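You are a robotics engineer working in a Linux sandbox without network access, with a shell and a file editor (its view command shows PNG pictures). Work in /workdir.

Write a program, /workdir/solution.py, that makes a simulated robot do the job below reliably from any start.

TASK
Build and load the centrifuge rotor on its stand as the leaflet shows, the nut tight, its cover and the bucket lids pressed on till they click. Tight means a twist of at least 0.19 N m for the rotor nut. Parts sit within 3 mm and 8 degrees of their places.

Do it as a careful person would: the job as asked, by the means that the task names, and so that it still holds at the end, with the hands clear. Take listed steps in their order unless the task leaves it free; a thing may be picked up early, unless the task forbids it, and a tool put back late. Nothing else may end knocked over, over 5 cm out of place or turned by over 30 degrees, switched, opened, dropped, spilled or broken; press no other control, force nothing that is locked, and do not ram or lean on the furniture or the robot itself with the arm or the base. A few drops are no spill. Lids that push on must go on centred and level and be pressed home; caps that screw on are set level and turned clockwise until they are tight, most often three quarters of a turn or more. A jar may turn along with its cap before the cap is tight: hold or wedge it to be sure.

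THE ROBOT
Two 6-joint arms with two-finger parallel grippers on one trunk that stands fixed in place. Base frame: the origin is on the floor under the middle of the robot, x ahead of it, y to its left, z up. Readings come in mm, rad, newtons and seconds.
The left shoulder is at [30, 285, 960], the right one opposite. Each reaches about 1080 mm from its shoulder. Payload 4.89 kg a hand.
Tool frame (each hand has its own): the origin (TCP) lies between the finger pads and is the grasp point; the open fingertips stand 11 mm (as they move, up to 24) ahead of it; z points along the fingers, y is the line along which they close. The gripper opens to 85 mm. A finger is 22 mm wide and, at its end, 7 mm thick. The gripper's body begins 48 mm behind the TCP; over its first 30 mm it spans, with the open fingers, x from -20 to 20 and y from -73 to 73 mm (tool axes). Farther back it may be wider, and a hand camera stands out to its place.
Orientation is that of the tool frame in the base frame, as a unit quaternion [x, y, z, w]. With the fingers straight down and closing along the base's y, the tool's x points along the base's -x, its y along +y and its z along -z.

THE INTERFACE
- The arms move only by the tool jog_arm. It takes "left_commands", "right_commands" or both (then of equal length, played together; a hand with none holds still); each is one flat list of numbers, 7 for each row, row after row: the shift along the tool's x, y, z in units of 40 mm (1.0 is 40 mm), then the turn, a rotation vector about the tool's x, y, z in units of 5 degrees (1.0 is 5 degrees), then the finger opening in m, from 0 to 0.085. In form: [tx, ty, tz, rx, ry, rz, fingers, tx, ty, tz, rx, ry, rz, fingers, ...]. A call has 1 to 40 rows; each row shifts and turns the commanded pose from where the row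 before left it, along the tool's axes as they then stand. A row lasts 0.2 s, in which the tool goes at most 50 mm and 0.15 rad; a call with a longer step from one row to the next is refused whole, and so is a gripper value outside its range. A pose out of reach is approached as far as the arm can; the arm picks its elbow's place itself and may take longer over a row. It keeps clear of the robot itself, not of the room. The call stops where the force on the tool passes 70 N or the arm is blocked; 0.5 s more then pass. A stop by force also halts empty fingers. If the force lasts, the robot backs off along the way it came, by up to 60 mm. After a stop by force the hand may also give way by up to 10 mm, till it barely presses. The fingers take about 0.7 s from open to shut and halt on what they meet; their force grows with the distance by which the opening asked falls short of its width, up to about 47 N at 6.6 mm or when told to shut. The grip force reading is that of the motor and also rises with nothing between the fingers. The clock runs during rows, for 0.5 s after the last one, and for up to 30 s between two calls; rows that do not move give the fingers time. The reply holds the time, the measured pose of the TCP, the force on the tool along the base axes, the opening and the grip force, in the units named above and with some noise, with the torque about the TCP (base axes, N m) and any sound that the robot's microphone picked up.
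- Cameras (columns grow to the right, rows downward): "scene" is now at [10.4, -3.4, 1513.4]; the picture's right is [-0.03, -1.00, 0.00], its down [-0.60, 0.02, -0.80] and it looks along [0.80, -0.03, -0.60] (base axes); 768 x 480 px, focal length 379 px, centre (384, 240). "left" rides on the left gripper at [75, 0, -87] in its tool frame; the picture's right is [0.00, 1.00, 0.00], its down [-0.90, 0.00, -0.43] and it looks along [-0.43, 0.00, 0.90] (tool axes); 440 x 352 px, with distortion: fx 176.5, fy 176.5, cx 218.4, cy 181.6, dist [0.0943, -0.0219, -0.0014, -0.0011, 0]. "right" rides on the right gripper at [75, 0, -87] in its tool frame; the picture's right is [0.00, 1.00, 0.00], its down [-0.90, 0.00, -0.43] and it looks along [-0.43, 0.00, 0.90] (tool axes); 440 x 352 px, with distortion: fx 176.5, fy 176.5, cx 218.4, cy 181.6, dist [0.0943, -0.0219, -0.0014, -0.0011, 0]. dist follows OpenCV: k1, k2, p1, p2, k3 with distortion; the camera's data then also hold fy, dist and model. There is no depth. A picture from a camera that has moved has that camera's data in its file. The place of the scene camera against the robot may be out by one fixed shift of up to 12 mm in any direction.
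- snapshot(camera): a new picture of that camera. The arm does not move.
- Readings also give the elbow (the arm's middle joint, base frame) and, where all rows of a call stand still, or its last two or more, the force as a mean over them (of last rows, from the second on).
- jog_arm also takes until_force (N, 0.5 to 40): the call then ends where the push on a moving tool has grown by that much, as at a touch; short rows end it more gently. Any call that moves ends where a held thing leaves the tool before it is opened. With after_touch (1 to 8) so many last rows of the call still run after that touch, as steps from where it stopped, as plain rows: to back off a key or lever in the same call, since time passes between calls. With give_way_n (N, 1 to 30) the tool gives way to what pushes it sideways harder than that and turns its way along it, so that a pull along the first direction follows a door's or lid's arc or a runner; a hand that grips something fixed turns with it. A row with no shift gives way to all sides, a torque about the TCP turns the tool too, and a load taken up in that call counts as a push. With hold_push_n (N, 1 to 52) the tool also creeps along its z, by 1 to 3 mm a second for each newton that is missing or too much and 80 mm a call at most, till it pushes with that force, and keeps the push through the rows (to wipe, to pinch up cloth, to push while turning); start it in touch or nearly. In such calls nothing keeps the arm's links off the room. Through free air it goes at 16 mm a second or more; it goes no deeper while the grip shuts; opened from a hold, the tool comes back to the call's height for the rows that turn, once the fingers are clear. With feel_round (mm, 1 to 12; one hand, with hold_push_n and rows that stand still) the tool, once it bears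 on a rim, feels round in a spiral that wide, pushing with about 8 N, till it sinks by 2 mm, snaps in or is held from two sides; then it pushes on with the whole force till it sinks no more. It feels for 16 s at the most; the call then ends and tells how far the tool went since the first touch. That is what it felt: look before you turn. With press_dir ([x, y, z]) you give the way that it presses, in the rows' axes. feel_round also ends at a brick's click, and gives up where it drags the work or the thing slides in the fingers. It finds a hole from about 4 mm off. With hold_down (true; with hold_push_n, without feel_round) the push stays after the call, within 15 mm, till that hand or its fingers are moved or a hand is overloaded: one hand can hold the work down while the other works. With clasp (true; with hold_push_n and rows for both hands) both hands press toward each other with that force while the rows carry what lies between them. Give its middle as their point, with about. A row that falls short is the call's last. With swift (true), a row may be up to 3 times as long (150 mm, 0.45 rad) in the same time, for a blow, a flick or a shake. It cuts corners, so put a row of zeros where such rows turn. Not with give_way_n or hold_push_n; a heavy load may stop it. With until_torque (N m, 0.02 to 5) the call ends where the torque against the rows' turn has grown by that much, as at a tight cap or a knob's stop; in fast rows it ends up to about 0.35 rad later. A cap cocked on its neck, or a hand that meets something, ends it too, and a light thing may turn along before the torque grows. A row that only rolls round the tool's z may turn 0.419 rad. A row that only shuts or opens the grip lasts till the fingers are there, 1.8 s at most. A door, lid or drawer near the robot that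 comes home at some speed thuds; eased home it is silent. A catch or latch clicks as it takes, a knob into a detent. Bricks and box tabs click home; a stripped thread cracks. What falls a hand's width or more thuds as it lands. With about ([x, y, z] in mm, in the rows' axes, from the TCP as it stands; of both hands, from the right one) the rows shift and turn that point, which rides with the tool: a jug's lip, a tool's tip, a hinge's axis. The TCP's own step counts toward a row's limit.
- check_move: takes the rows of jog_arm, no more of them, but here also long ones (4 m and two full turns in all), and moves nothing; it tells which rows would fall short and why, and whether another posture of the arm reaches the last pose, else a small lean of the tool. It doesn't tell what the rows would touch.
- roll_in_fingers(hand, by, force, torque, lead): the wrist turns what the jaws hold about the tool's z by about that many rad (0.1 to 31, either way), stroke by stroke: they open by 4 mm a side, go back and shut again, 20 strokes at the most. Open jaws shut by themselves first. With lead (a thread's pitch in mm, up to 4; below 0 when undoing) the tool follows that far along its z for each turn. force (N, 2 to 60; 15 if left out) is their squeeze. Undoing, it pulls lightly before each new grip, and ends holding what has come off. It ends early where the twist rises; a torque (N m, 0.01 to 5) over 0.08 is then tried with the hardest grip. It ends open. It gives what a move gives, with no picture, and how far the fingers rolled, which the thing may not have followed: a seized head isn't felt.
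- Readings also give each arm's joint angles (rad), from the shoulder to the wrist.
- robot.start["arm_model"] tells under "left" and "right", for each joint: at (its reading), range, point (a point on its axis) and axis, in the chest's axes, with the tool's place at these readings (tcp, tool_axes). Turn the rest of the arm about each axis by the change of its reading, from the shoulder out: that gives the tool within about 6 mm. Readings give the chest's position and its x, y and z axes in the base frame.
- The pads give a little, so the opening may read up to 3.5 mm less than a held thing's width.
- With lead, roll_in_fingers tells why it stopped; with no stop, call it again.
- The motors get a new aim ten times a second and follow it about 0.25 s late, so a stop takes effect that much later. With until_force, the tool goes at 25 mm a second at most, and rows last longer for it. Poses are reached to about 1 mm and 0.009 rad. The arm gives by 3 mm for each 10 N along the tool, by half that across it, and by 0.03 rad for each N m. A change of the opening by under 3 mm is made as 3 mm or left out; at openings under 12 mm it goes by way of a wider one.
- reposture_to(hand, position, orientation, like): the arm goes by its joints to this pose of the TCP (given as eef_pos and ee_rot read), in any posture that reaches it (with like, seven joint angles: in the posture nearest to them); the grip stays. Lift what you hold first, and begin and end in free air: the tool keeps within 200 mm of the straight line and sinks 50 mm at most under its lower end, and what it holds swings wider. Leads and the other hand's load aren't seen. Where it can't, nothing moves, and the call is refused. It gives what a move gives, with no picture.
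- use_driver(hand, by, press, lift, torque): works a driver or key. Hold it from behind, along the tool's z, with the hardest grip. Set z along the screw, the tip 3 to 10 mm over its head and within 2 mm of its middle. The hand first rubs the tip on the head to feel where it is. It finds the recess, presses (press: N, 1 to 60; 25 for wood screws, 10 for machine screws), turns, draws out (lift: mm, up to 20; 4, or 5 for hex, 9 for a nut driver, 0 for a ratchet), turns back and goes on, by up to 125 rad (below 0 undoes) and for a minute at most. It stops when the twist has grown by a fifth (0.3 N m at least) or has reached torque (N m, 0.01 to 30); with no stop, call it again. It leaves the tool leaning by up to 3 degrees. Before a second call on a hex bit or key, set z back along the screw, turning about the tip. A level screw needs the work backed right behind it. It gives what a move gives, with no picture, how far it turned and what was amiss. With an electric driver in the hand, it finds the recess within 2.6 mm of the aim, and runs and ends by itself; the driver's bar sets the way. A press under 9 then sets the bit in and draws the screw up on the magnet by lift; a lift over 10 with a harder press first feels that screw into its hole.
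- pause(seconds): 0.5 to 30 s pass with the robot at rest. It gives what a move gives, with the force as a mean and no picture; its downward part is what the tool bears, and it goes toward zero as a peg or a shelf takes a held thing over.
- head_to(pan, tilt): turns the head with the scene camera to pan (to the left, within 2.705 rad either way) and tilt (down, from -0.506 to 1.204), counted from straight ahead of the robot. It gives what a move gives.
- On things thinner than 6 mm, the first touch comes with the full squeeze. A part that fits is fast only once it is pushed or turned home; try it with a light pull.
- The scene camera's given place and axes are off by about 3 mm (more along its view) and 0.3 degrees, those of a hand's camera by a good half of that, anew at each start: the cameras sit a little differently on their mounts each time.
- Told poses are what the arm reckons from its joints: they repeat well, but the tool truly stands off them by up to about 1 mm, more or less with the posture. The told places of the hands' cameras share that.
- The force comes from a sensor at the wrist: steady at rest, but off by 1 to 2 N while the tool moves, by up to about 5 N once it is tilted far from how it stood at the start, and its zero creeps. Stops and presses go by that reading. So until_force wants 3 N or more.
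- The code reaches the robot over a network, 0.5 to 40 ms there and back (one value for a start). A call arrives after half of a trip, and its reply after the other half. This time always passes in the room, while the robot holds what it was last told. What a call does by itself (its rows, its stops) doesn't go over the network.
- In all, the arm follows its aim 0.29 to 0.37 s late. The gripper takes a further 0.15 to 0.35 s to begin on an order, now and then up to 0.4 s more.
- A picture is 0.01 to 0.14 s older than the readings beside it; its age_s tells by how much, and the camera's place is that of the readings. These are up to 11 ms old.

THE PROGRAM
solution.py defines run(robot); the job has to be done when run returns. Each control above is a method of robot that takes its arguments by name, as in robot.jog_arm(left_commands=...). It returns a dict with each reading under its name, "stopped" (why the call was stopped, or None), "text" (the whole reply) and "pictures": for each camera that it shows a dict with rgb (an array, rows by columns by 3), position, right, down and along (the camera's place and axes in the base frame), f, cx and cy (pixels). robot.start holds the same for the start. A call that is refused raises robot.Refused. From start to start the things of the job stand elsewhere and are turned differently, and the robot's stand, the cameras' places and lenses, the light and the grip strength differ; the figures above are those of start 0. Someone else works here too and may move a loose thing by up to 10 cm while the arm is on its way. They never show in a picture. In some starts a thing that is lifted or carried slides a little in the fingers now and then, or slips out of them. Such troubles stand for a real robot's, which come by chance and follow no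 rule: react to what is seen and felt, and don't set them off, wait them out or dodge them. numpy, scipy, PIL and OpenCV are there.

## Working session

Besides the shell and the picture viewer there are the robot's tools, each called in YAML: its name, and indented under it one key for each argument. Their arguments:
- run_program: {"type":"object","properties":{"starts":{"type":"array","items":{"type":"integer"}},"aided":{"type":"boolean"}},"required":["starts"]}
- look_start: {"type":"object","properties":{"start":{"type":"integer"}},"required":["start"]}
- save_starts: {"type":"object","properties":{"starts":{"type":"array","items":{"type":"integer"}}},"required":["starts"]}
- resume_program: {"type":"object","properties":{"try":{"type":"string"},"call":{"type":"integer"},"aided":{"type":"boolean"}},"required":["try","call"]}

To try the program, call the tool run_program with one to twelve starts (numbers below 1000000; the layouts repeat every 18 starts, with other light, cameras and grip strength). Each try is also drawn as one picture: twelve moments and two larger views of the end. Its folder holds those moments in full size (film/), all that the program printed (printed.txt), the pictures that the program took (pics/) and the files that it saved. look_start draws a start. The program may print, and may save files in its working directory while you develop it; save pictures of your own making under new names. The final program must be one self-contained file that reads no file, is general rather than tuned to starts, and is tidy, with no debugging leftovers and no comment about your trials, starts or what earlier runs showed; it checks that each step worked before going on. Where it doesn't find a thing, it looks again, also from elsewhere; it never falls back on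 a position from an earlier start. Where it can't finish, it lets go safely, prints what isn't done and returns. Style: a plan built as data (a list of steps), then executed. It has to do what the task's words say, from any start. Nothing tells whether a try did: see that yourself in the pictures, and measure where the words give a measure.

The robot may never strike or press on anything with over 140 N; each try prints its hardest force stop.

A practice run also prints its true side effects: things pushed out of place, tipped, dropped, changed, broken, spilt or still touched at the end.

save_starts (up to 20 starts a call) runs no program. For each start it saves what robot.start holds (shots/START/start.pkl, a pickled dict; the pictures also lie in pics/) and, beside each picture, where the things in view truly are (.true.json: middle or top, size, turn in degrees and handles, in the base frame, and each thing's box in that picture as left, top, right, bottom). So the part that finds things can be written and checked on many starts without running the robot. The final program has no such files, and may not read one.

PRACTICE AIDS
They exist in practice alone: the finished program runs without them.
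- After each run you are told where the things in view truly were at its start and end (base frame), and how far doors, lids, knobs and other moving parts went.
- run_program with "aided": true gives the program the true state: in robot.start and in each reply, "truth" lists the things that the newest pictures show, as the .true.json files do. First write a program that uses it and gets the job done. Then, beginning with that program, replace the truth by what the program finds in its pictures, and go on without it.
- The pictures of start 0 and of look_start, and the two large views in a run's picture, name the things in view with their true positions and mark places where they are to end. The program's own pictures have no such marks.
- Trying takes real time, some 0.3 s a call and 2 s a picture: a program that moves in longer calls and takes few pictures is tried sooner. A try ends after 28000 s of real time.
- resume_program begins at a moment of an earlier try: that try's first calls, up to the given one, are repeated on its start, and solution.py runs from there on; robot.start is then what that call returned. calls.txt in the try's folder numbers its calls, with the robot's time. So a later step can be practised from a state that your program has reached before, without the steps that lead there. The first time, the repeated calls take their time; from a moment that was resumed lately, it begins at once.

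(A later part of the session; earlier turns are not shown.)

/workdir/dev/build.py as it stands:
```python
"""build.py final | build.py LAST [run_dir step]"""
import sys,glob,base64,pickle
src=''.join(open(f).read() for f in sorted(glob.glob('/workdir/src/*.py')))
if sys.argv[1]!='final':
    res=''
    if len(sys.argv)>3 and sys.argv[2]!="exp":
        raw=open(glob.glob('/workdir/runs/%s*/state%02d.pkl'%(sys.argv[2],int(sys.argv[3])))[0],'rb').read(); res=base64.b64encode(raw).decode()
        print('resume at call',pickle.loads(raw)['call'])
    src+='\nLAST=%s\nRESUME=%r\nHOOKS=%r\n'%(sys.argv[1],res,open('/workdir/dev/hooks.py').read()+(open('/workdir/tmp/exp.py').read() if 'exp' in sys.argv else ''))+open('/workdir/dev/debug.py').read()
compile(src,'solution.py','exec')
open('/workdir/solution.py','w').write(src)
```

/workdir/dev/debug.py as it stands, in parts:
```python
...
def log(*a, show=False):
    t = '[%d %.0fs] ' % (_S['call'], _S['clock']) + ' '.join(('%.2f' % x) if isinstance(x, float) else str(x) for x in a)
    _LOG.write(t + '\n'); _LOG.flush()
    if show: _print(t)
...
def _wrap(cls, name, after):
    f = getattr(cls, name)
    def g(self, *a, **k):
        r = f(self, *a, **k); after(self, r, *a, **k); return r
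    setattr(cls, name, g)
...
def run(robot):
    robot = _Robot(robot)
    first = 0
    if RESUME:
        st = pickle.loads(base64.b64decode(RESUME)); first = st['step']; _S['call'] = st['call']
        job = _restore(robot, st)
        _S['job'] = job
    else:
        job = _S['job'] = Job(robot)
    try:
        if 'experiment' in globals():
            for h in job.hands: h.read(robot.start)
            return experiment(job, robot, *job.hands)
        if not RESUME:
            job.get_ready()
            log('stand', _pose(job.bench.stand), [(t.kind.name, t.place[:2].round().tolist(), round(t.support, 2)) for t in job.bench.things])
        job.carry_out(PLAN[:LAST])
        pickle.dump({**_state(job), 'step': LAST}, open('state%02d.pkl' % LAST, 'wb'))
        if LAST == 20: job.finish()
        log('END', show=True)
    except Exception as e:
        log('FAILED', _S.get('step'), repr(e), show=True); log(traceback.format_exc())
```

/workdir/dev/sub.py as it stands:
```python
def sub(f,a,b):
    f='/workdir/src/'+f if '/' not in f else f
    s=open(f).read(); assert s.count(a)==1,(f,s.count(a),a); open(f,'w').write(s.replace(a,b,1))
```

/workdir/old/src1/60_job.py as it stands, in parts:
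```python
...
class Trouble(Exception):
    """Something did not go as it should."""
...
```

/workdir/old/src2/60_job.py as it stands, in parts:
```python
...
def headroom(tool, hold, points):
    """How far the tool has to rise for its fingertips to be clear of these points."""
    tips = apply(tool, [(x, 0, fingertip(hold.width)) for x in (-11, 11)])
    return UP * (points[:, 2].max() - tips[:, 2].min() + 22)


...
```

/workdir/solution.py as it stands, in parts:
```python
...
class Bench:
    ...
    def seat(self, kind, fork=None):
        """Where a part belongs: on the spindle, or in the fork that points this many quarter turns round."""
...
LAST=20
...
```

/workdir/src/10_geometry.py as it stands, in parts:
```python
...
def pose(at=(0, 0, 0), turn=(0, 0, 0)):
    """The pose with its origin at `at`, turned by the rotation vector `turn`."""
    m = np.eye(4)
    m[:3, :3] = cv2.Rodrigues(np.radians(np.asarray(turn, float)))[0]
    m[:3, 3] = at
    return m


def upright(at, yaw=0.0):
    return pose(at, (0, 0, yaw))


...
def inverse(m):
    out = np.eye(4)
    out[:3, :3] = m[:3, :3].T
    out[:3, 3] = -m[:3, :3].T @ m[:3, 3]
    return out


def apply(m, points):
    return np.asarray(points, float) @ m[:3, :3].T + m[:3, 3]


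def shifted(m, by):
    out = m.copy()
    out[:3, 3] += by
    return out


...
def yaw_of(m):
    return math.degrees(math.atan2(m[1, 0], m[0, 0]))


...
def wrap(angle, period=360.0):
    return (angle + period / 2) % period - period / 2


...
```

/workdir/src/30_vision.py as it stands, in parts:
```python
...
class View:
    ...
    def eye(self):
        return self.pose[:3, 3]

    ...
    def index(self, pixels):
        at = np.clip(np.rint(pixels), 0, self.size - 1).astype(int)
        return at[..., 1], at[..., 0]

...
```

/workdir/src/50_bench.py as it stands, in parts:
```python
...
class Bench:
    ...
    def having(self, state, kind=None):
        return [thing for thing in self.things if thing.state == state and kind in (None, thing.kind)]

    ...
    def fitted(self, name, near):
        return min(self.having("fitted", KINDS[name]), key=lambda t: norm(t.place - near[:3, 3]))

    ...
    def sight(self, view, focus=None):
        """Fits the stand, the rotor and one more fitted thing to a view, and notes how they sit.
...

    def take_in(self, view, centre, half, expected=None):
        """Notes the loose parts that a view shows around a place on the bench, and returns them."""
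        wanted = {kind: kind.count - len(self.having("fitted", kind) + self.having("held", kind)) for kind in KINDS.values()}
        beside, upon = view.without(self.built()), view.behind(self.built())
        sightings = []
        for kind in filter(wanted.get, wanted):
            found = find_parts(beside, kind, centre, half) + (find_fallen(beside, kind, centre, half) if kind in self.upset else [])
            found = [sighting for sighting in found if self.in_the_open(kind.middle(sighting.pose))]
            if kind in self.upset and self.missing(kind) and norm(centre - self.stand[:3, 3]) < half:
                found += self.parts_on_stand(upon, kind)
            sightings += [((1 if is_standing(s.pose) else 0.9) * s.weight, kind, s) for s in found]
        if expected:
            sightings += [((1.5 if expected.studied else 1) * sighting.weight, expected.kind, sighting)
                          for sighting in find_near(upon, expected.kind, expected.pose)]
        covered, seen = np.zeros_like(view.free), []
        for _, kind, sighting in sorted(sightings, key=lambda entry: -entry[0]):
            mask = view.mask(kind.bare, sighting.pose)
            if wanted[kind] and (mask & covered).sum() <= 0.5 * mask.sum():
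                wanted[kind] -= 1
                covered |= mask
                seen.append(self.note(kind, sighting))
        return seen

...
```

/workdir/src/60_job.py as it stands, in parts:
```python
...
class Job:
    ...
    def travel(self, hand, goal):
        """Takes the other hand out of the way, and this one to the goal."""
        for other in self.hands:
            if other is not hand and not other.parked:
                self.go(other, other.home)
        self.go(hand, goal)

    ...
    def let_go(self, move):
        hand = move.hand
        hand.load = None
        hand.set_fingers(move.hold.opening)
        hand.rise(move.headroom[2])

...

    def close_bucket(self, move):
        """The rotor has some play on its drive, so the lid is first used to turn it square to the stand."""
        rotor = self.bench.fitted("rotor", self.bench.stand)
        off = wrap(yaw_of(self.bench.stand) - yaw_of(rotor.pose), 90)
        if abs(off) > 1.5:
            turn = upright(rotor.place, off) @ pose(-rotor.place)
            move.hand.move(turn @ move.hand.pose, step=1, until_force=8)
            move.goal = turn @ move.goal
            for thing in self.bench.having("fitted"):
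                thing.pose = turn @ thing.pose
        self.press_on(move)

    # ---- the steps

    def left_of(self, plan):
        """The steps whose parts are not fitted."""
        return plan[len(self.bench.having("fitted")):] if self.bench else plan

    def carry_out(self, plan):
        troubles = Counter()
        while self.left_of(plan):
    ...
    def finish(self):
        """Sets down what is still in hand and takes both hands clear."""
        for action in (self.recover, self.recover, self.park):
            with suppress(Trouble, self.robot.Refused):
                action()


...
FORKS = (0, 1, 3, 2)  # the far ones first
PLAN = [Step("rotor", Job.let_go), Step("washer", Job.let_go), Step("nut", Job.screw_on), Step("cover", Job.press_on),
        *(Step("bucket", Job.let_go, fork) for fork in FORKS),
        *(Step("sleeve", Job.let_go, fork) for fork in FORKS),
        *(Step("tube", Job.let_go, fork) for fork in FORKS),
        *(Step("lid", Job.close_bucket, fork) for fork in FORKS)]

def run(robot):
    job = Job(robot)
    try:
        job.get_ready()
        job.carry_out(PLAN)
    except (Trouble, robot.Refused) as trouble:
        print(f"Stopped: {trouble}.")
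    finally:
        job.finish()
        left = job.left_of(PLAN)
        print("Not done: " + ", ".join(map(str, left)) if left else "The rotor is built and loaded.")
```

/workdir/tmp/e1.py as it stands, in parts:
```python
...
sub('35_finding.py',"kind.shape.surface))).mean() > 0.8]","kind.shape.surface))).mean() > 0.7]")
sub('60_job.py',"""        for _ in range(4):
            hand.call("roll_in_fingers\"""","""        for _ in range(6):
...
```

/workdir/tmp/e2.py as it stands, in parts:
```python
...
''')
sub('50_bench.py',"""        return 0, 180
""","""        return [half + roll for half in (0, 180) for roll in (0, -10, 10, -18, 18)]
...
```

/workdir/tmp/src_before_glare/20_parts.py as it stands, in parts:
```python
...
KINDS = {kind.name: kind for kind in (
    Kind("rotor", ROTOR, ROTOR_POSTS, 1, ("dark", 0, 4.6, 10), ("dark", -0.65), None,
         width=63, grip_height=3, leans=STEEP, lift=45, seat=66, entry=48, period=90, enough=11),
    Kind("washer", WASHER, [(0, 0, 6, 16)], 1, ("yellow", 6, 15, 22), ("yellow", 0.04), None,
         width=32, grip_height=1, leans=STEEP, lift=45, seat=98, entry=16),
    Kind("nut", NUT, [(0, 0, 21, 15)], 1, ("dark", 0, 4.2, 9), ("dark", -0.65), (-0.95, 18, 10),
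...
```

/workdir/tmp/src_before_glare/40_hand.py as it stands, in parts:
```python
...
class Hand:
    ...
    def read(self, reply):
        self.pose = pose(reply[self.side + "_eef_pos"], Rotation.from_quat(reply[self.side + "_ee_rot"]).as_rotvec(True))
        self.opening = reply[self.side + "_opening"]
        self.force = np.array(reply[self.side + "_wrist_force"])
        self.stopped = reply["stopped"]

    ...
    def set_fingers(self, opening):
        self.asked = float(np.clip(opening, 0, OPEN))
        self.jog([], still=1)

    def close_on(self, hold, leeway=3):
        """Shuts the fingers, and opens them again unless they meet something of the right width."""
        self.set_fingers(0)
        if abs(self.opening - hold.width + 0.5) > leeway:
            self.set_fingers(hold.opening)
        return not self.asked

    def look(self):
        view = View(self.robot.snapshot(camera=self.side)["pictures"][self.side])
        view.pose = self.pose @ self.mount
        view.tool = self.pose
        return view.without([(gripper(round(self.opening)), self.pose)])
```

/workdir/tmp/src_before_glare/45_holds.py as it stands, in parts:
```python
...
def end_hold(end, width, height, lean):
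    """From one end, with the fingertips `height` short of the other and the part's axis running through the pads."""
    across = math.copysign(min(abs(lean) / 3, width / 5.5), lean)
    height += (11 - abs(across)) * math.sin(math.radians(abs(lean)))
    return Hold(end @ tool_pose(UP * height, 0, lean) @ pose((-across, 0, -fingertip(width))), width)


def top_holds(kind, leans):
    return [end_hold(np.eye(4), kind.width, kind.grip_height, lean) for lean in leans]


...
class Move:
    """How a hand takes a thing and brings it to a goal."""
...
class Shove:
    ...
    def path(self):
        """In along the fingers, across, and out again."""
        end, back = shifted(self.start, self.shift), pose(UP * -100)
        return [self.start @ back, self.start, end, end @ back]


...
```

resume_program:
  try: "062_start41"
  call: 425
  aided: true

```text
start 41: the program ran to its end; ended at 1306 s after 110 calls; force stops 0; side effects: none; picture: runs/065_start41/film.png
truly, at the start (base frame, mm): centrifuge rotor middle [692.0, 346.0, 916.0], turned -95.0 degrees; clamp washer middle [596.0, 53.0, 903.0], turned -58.0 degrees; rotor bucket middle [894.0, -113.0, 939.0], turned -107.0 degrees; tube sleeve middle [761.0, -116.0, 923.0], turned -55.0 degrees; crude oil tube middle [901.0, 451.0, 956.0], turned -112.0 degrees; rotor bucket middle [859.0, -224.0, 939.0], turned -102.0 degrees; tube sleeve middle [749.0, -224.0, 923.0], turned -105.0 degrees; crude oil tube middle [881.0, 399.0, 956.0], turned -112.0 degrees; rotor bucket middle [963.0, -207.0, 939.0], turned -117.0 degrees; tube sleeve middle [760.0, -301.0, 923.0], turned -77.0 degrees; crude oil tube middle [860.0, 347.0, 956.0], turned -112.0 degrees; rotor bucket middle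 [969.0, -394.0, 939.0], turned -94.0 degrees; tube sleeve middle [766.0, -394.0, 923.0], turned -122.0 degrees; crude oil tube middle [840.0, 295.0, 956.0], turned -112.0 degrees; rotor nut middle [672.0, 179.0, 910.0], turned -62.0 degrees; nut cover middle [627.0, -41.0, 906.0], turned -58.0 degrees
truly, at the end (base frame, mm): centrifuge rotor middle [820.0, 50.0, 982.0], turned -91.0 degrees; clamp washer middle [820.0, 50.0, 1001.0], turned -53.0 degrees; rotor bucket middle [885.0, 50.0, 961.0], turned 179.0 degrees; rotor bucket middle [819.0, -15.0, 961.0], turned -90.0 degrees; rotor bucket middle [820.0, 116.0, 961.0], turned -91.0 degrees; rotor bucket middle [754.0, 50.0, 961.0], turned -1.0 degrees; rotor nut middle [820.0, 50.0, 1015.0], turned -72.0 degrees; nut cover middle [820.0, 50.0, 1025.0], turned -48.0 degrees; bucket lid middle [885.0, 50.0, 1014.0], turned -53.0 degrees; bucket lid middle [820.0, 116.0, 1014.0], turned -70.0 degrees; bucket lid middle [819.0, -15.0, 1014.0], turned -107.0 degrees; bucket lid middle [754.0, 50.0, 1014.0], turned -90.0 degrees; leaflet middle [1100.0, 82.0, 1033.0], turned -92.0 degrees; tube holder middle [871.0, 373.0, 921.0], turned -112.0 degrees
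[425 0s] right [(8, 12.158830283018855), (16, 11.142217258216718), (24, 10.200897549115101), (32, 9.169636672402447), (40, 8.172344216609973)]
[427 1094s] x0.0 est [ 0.  -0.7 -1.4 -1.6] mean -0.93 rotor -1.20 sup [0.78 0.75 0.78 0.76] | true [] mean 99.00
[434 1108s] x0.0 est [ 0.5 -0.5 -1.  -0.2] mean -0.27 rotor -0.37 sup [0.78 0.79 0.77 0.74] | true [] mean 99.00
[441 1120s] x2.0 est [ 0.4 -0.6 -1.  -0.2] mean -0.38 rotor -0.30 sup [0.78 0.8  0.77 0.71] | true [] mean 99.00
[448 1133s] x0.0 est [2.3 1.3 0.5 1.9] mean 1.51 rotor 1.36 sup [0.79 0.81 0.76 0.69] | true [] mean 99.00
[454 1145s] x0.0 est [2.3 1.2 0.8 0.8] mean 1.25 rotor 1.44 sup [0.75 0.81 0.78 0.72] | true [] mean 99.00
[461 1158s] x-1.5 est [ 1.2 -0.1 -0.4 -0.5] mean 0.04 rotor -0.11 sup [0.76 0.8  0.81 0.73] | true [] mean 99.00
[469 1172s] x0.0 est [ 0.6 -0.6 -0.5 -1.6] mean -0.52 rotor -0.72 sup [0.78 0.78 0.76 0.76] | true [] mean 99.00
[475 1183s] x0.0 est [ 0.5 -0.7 -0.7 -1.9] mean -0.69 rotor -0.92 sup [0.78 0.78 0.77 0.75] | true [] mean 99.00
[482 1196s] end est [ 0.6 -0.8 -0.6 -0.9] mean -0.42 rotor -0.83 sup [0.76 0.81 0.78 0.73] | true [] mean 99.00
[482 1196s] left [(8, 11.101533730421137), (16, 10.087166777602464), (24, 9.143007403873286), (32, 8.112828452625195), (40, 7.1161456977625335)]
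[485 1211s] x0.0 est [ 0.3 -0.9 -0.7 -0.7] mean -0.48 rotor -0.73 sup [0.79 0.8  0.79 0.76] | true [] mean 99.00
[491 1223s] x0.0 est [ 0.4 -1.  -0.6 -0.3] mean -0.37 rotor -0.71 sup [0.81 0.8  0.81 0.75] | true [] mean 99.00
[498 1236s] x2.0 est [ 0.6 -0.9 -0.4 -0.3] mean -0.23 rotor -0.33 sup [0.79 0.79 0.79 0.74] | true [] mean 99.00
[504 1247s] x0.0 est [2.7 1.3 1.6 2. ] mean 1.90 rotor 1.72 sup [0.79 0.8  0.81 0.74] | true [] mean 99.00
[512 1261s] x0.0 est [1.9 0.9 0.9 0.4] mean 1.02 rotor 0.81 sup [0.75 0.84 0.81 0.76] | true [] mean 99.00
[518 1273s] x-1.5 est [ 1.3  0.2  0.2 -0.7] mean 0.27 rotor 0.22 sup [0.8  0.8  0.8  0.79] | true [] mean 99.00
[524 1285s] x0.0 est [-0.5 -1.8 -1.7 -2.9] mean -1.74 rotor -1.89 sup [0.78 0.79 0.81 0.75] | true [] mean 99.00
[530 1296s] x0.0 est [-0.4 -1.6 -1.6 -1. ] mean -1.14 rotor -1.26 sup [0.79 0.81 0.81 0.75] | true [] mean 99.00
[535 1306s] end est [ 0.3 -1.  -0.9 -0.2] mean -0.45 rotor -0.60 sup [0.77 0.82 0.81 0.73] | true [] mean 99.00
[535 1306s] clicks []
```

```bash
cd /workdir && python3 - <<'EOF'
import sys; sys.path.insert(0,'dev')
from sub import sub
sub('50_bench.py','''    def take_in(self, view, centre, half, expected=None):''','''    def twist(self, view):
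        """How far the lids stand turned about the spindle in a view, with the stand's sides as zero."""
        lids = self.having("fitted", KINDS["lid"])
        for lid in lids:
            self.sight(view, lid)
        x, y, _ = apply(inverse(self.stand), [lid.place for lid in lids]).T
        return float(wrap(np.degrees(np.arctan2(y, x)), 90).mean())

    def take_in(self, view, centre, half, expected=None):''')
s=open('src/60_job.py').read()
a=s.index('    def close_bucket'); b=s.index('    # ---- the steps')
sub('60_job.py',s[a:b],'''    def square_up(self):
        """The rotor has some play on its drive, so it is turned square to the stand by its nearest lid."""
        bench, kind = self.bench, KINDS["lid"]
        hand, hold = min(self.hands, key=lambda h: h.parked), end_hold(np.eye(4), kind.width, kind.grip_height, 16)
        lid, spindle = bench.fitted("lid", hand.home), bench.stand[:3, 3]
        aim = upright(lid.place, yaw_of(bench.stand)) @ hold.tool
        above = shifted(aim, headroom(aim, hold, lid.points))
        hand.asked = hold.opening
        self.travel(hand, above)
        off = bench.twist(hand.look())
        for _ in range(4):
            if abs(off) < 0.5:
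                break
            aim = upright(spindle, -off) @ pose(-spindle) @ aim
            if hand.move(upright(lid.place, yaw_of(bench.stand)) @ hold.tool, step=5, until_force=6) and hand.close_on(hold):
                hand.move(aim, step=1, until_force=8)
                hand.set_fingers(hold.opening)
            hand.move(above, step=8)
            off = bench.twist(hand.look())
        if abs(off) > 1.5:
            raise Trouble(f"the rotor stays turned by {off:.1f} degrees on its drive")

''')
sub('60_job.py','Job.close_bucket','Job.press_on')
sub('60_job.py','''        job.carry_out(PLAN)
''','''        job.carry_out(PLAN)
        job.square_up()
''')
sub('/workdir/dev/debug.py',"        if LAST == 20: job.finish()","        if LAST == 20: job.square_up(); job.finish()")
EOF
cat >> dev/hooks.py <<'EOF'
_wrap(Bench, 'twist', lambda s, r, v: log(' twist', r, np.round([wrap(math.degrees(math.atan2(*(l.place - s.stand[:3, 3])[1::-1])) - yaw_of(s.stand), 90) for l in s.having('fitted', KINDS['lid'])], 1), show=True))
EOF
cat > tmp/exp.py <<'EOF'

def experiment(job, robot, left, right):
    bench, kind = job.bench, KINDS['lid']
    spindle = bench.stand[:3, 3]
    hold = top_holds(kind, (16,))[0]
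    for hand, extra in ((right, 0), (right, 2.5), (right, -2.5), (left, 1.5), (left, -1.5), (left, 3.5)):
        if extra:
            lid = bench.fitted('lid', hand.home)
            at = upright(lid.place, yaw_of(bench.stand))
            move = Move(hand, lid, hold, 0, at, at @ hold.tool, 0)
            hand.asked = hold.opening
            job.travel(hand, shifted(move.setting, move.headroom))
            hand.move(move.setting, step=5, until_force=6); hand.close_on(hold)
            hand.move(upright(spindle, extra) @ pose(-spindle) @ move.setting, step=1, until_force=8)
            job.let_go(move)
        log('--', hand.side, extra, show=True)
        try: job.square_up()
        except Trouble as t: log('T', t, show=True)
    log('clicks', job.clicks, show=True)
    job.finish()
EOF
python3 dev/build.py 20 062_start41 20 exp
```

```text
resume at call 425
```

resume_program:
  try: "062_start41"
  call: 425
  aided: true

```text
start 41: the program ran to its end; ended at 1327 s after 117 calls; force stops 0; side effects: none; picture: runs/066_start41/film.png
truly, at the start (base frame, mm): centrifuge rotor middle [692.0, 346.0, 916.0], turned -95.0 degrees; clamp washer middle [596.0, 53.0, 903.0], turned -58.0 degrees; rotor bucket middle [894.0, -113.0, 939.0], turned -107.0 degrees; tube sleeve middle [761.0, -116.0, 923.0], turned -55.0 degrees; crude oil tube middle [901.0, 451.0, 956.0], turned -112.0 degrees; rotor bucket middle [859.0, -224.0, 939.0], turned -102.0 degrees; tube sleeve middle [749.0, -224.0, 923.0], turned -105.0 degrees; crude oil tube middle [881.0, 399.0, 956.0], turned -112.0 degrees; rotor bucket middle [963.0, -207.0, 939.0], turned -117.0 degrees; tube sleeve middle [760.0, -301.0, 923.0], turned -77.0 degrees; crude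 oil tube middle [860.0, 347.0, 956.0], turned -112.0 degrees; rotor bucket middle [969.0, -394.0, 939.0], turned -94.0 degrees; tube sleeve middle [766.0, -394.0, 923.0], turned -122.0 degrees; crude oil tube middle [840.0, 295.0, 956.0], turned -112.0 degrees; rotor nut middle [672.0, 179.0, 910.0], turned -62.0 degrees; nut cover middle [627.0, -41.0, 906.0], turned -58.0 degrees
truly, at the end (base frame, mm): centrifuge rotor middle [820.0, 50.0, 982.0], turned -90.0 degrees; clamp washer middle [820.0, 50.0, 1001.0], turned -52.0 degrees; rotor bucket middle [886.0, 51.0, 961.0], turned 180.0 degrees; rotor bucket middle [819.0, -16.0, 961.0], turned -89.0 degrees; rotor bucket middle [820.0, 116.0, 961.0], turned -91.0 degrees; rotor bucket middle [754.0, 51.0, 961.0], turned 0.0 degrees; rotor nut middle [820.0, 50.0, 1015.0], turned -72.0 degrees; nut cover middle [820.0, 50.0, 1025.0], turned -48.0 degrees; bucket lid middle [886.0, 51.0, 1014.0], turned -53.0 degrees; bucket lid middle [820.0, 116.0, 1014.0], turned -70.0 degrees; bucket lid middle [819.0, -16.0, 1014.0], turned -106.0 degrees; bucket lid middle [754.0, 51.0, 1014.0], turned -89.0 degrees
[425 0s] -- right 0
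[427 1094s]  twist -0.76 [-0.  -0.2 -1.7 -1.1]
[433 1105s]  twist 0.36 [0.7 0.5 0.1 0.2]
[439 1118s] -- right 2.50
[441 1120s]  twist 1.92 [2.2 2.2 1.6 1.7]
[447 1132s]  twist 0.20 [ 0.9  0.8 -1.   0.1]
[453 1145s] -- right -2.50
[455 1148s]  twist -2.20 [-1.4 -1.3 -3.9 -2.3]
[461 1160s]  twist 0.64 [0.9 0.8 0.4 0.5]
[467 1171s]  twist 1.00 [1.2 1.2 0.7 0.9]
[473 1182s]  twist 0.88 [1.3 1.1 0.3 0.9]
[479 1193s]  twist 0.29 [ 0.9  0.8 -1.   0.3]
[486 1217s] -- left 1.50
[488 1219s]  twist 0.22 [ 1.   0.5 -0.2 -0.5]
[494 1233s] -- left -1.50
[496 1235s]  twist -0.54 [ 0.4 -0.4 -0.9 -1.2]
[502 1246s]  twist -0.53 [ 0.3 -0.2 -1.  -1.2]
[508 1257s]  twist 0.30 [ 1.   1.4 -0.5 -0.8]
[514 1271s] -- left 3.50
[516 1273s]  twist 2.83 [3.7 4.  2.1 1.6]
[522 1285s]  twist -1.00 [ 0.1 -0.8 -1.4 -2. ]
[528 1296s]  twist -1.09 [ 0.  -0.9 -1.4 -2.1]
[534 1308s]  twist -0.67 [ 0.2  0.5 -1.5 -1.9]
[540 1319s]  twist -0.13 [ 0.8  0.9 -0.7 -1.4]
[540 1319s] clicks []
```

```bash
cd /workdir && python3 - <<'EOF'
import sys; sys.path.insert(0,'dev')
from sub import sub
sub('60_job.py','bench.fitted("lid", hand.home), bench.stand[:3, 3]','bench.fitted("lid", bench.seat(kind, FORKS[-1])), bench.stand[:3, 3]')
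sub('60_job.py','"The rotor is built and loaded."','"All parts are fitted."')
EOF
python3 dev/build.py final && rm -rf old/src12 && cp -r src old/src12 && cp solution.py old/final_067.py && diff old/final_063.py solution.py
```

```text
1245a1246,1253
>     def twist(self, view):
>         """How far the lids stand turned about the spindle in a view, with the stand's sides as zero."""
>         lids = self.having("fitted", KINDS["lid"])
>         for lid in lids:
>             self.sight(view, lid)
>         x, y, _ = apply(inverse(self.stand), [lid.place for lid in lids]).T
>         return float(wrap(np.degrees(np.arctan2(y, x)), 90).mean())
> 
1879,1882c1887,1905
<     def close_bucket(self, move):
<         """The rotor has some play on its drive, so the lid is first used to turn it square to the stand."""
<         rotor = self.bench.fitted("rotor", self.bench.stand)
<         off = wrap(yaw_of(self.bench.stand) - yaw_of(rotor.pose), 90)
---
>     def square_up(self):
>         """The rotor has some play on its drive, so it is turned square to the stand by its nearest lid."""
>         bench, kind = self.bench, KINDS["lid"]
>         hand, hold = min(self.hands, key=lambda h: h.parked), end_hold(np.eye(4), kind.width, kind.grip_height, 16)
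>         lid, spindle = bench.fitted("lid", bench.seat(kind, FORKS[-1])), bench.stand[:3, 3]
>         aim = upright(lid.place, yaw_of(bench.stand)) @ hold.tool
>         above = shifted(aim, headroom(aim, hold, lid.points))
>         hand.asked = hold.opening
>         self.travel(hand, above)
>         off = bench.twist(hand.look())
>         for _ in range(4):
>             if abs(off) < 0.5:
>                 break
>             aim = upright(spindle, -off) @ pose(-spindle) @ aim
>             if hand.move(upright(lid.place, yaw_of(bench.stand)) @ hold.tool, step=5, until_force=6) and hand.close_on(hold):
>                 hand.move(aim, step=1, until_force=8)
>                 hand.set_fingers(hold.opening)
>             hand.move(above, step=8)
>             off = bench.twist(hand.look())
1884,1889c1907
<             turn = upright(rotor.place, off) @ pose(-rotor.place)
<             move.hand.move(turn @ move.hand.pose, step=1, until_force=8)
<             move.goal = turn @ move.goal
<             for thing in self.bench.having("fitted"):
<                 thing.pose = turn @ thing.pose
<         self.press_on(move)
---
>             raise Trouble(f"the rotor stays turned by {off:.1f} degrees on its drive")
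1970c1988
<         *(Step("lid", Job.close_bucket, fork) for fork in FORKS)]
---
>         *(Step("lid", Job.press_on, fork) for fork in FORKS)]
1977a1996
>         job.square_up()
1983c2002
<         print("Not done: " + ", ".join(map(str, left)) if left else "The rotor is built and loaded.")
---
>         print("Not done: " + ", ".join(map(str, left)) if left else "All parts are fitted.")
```

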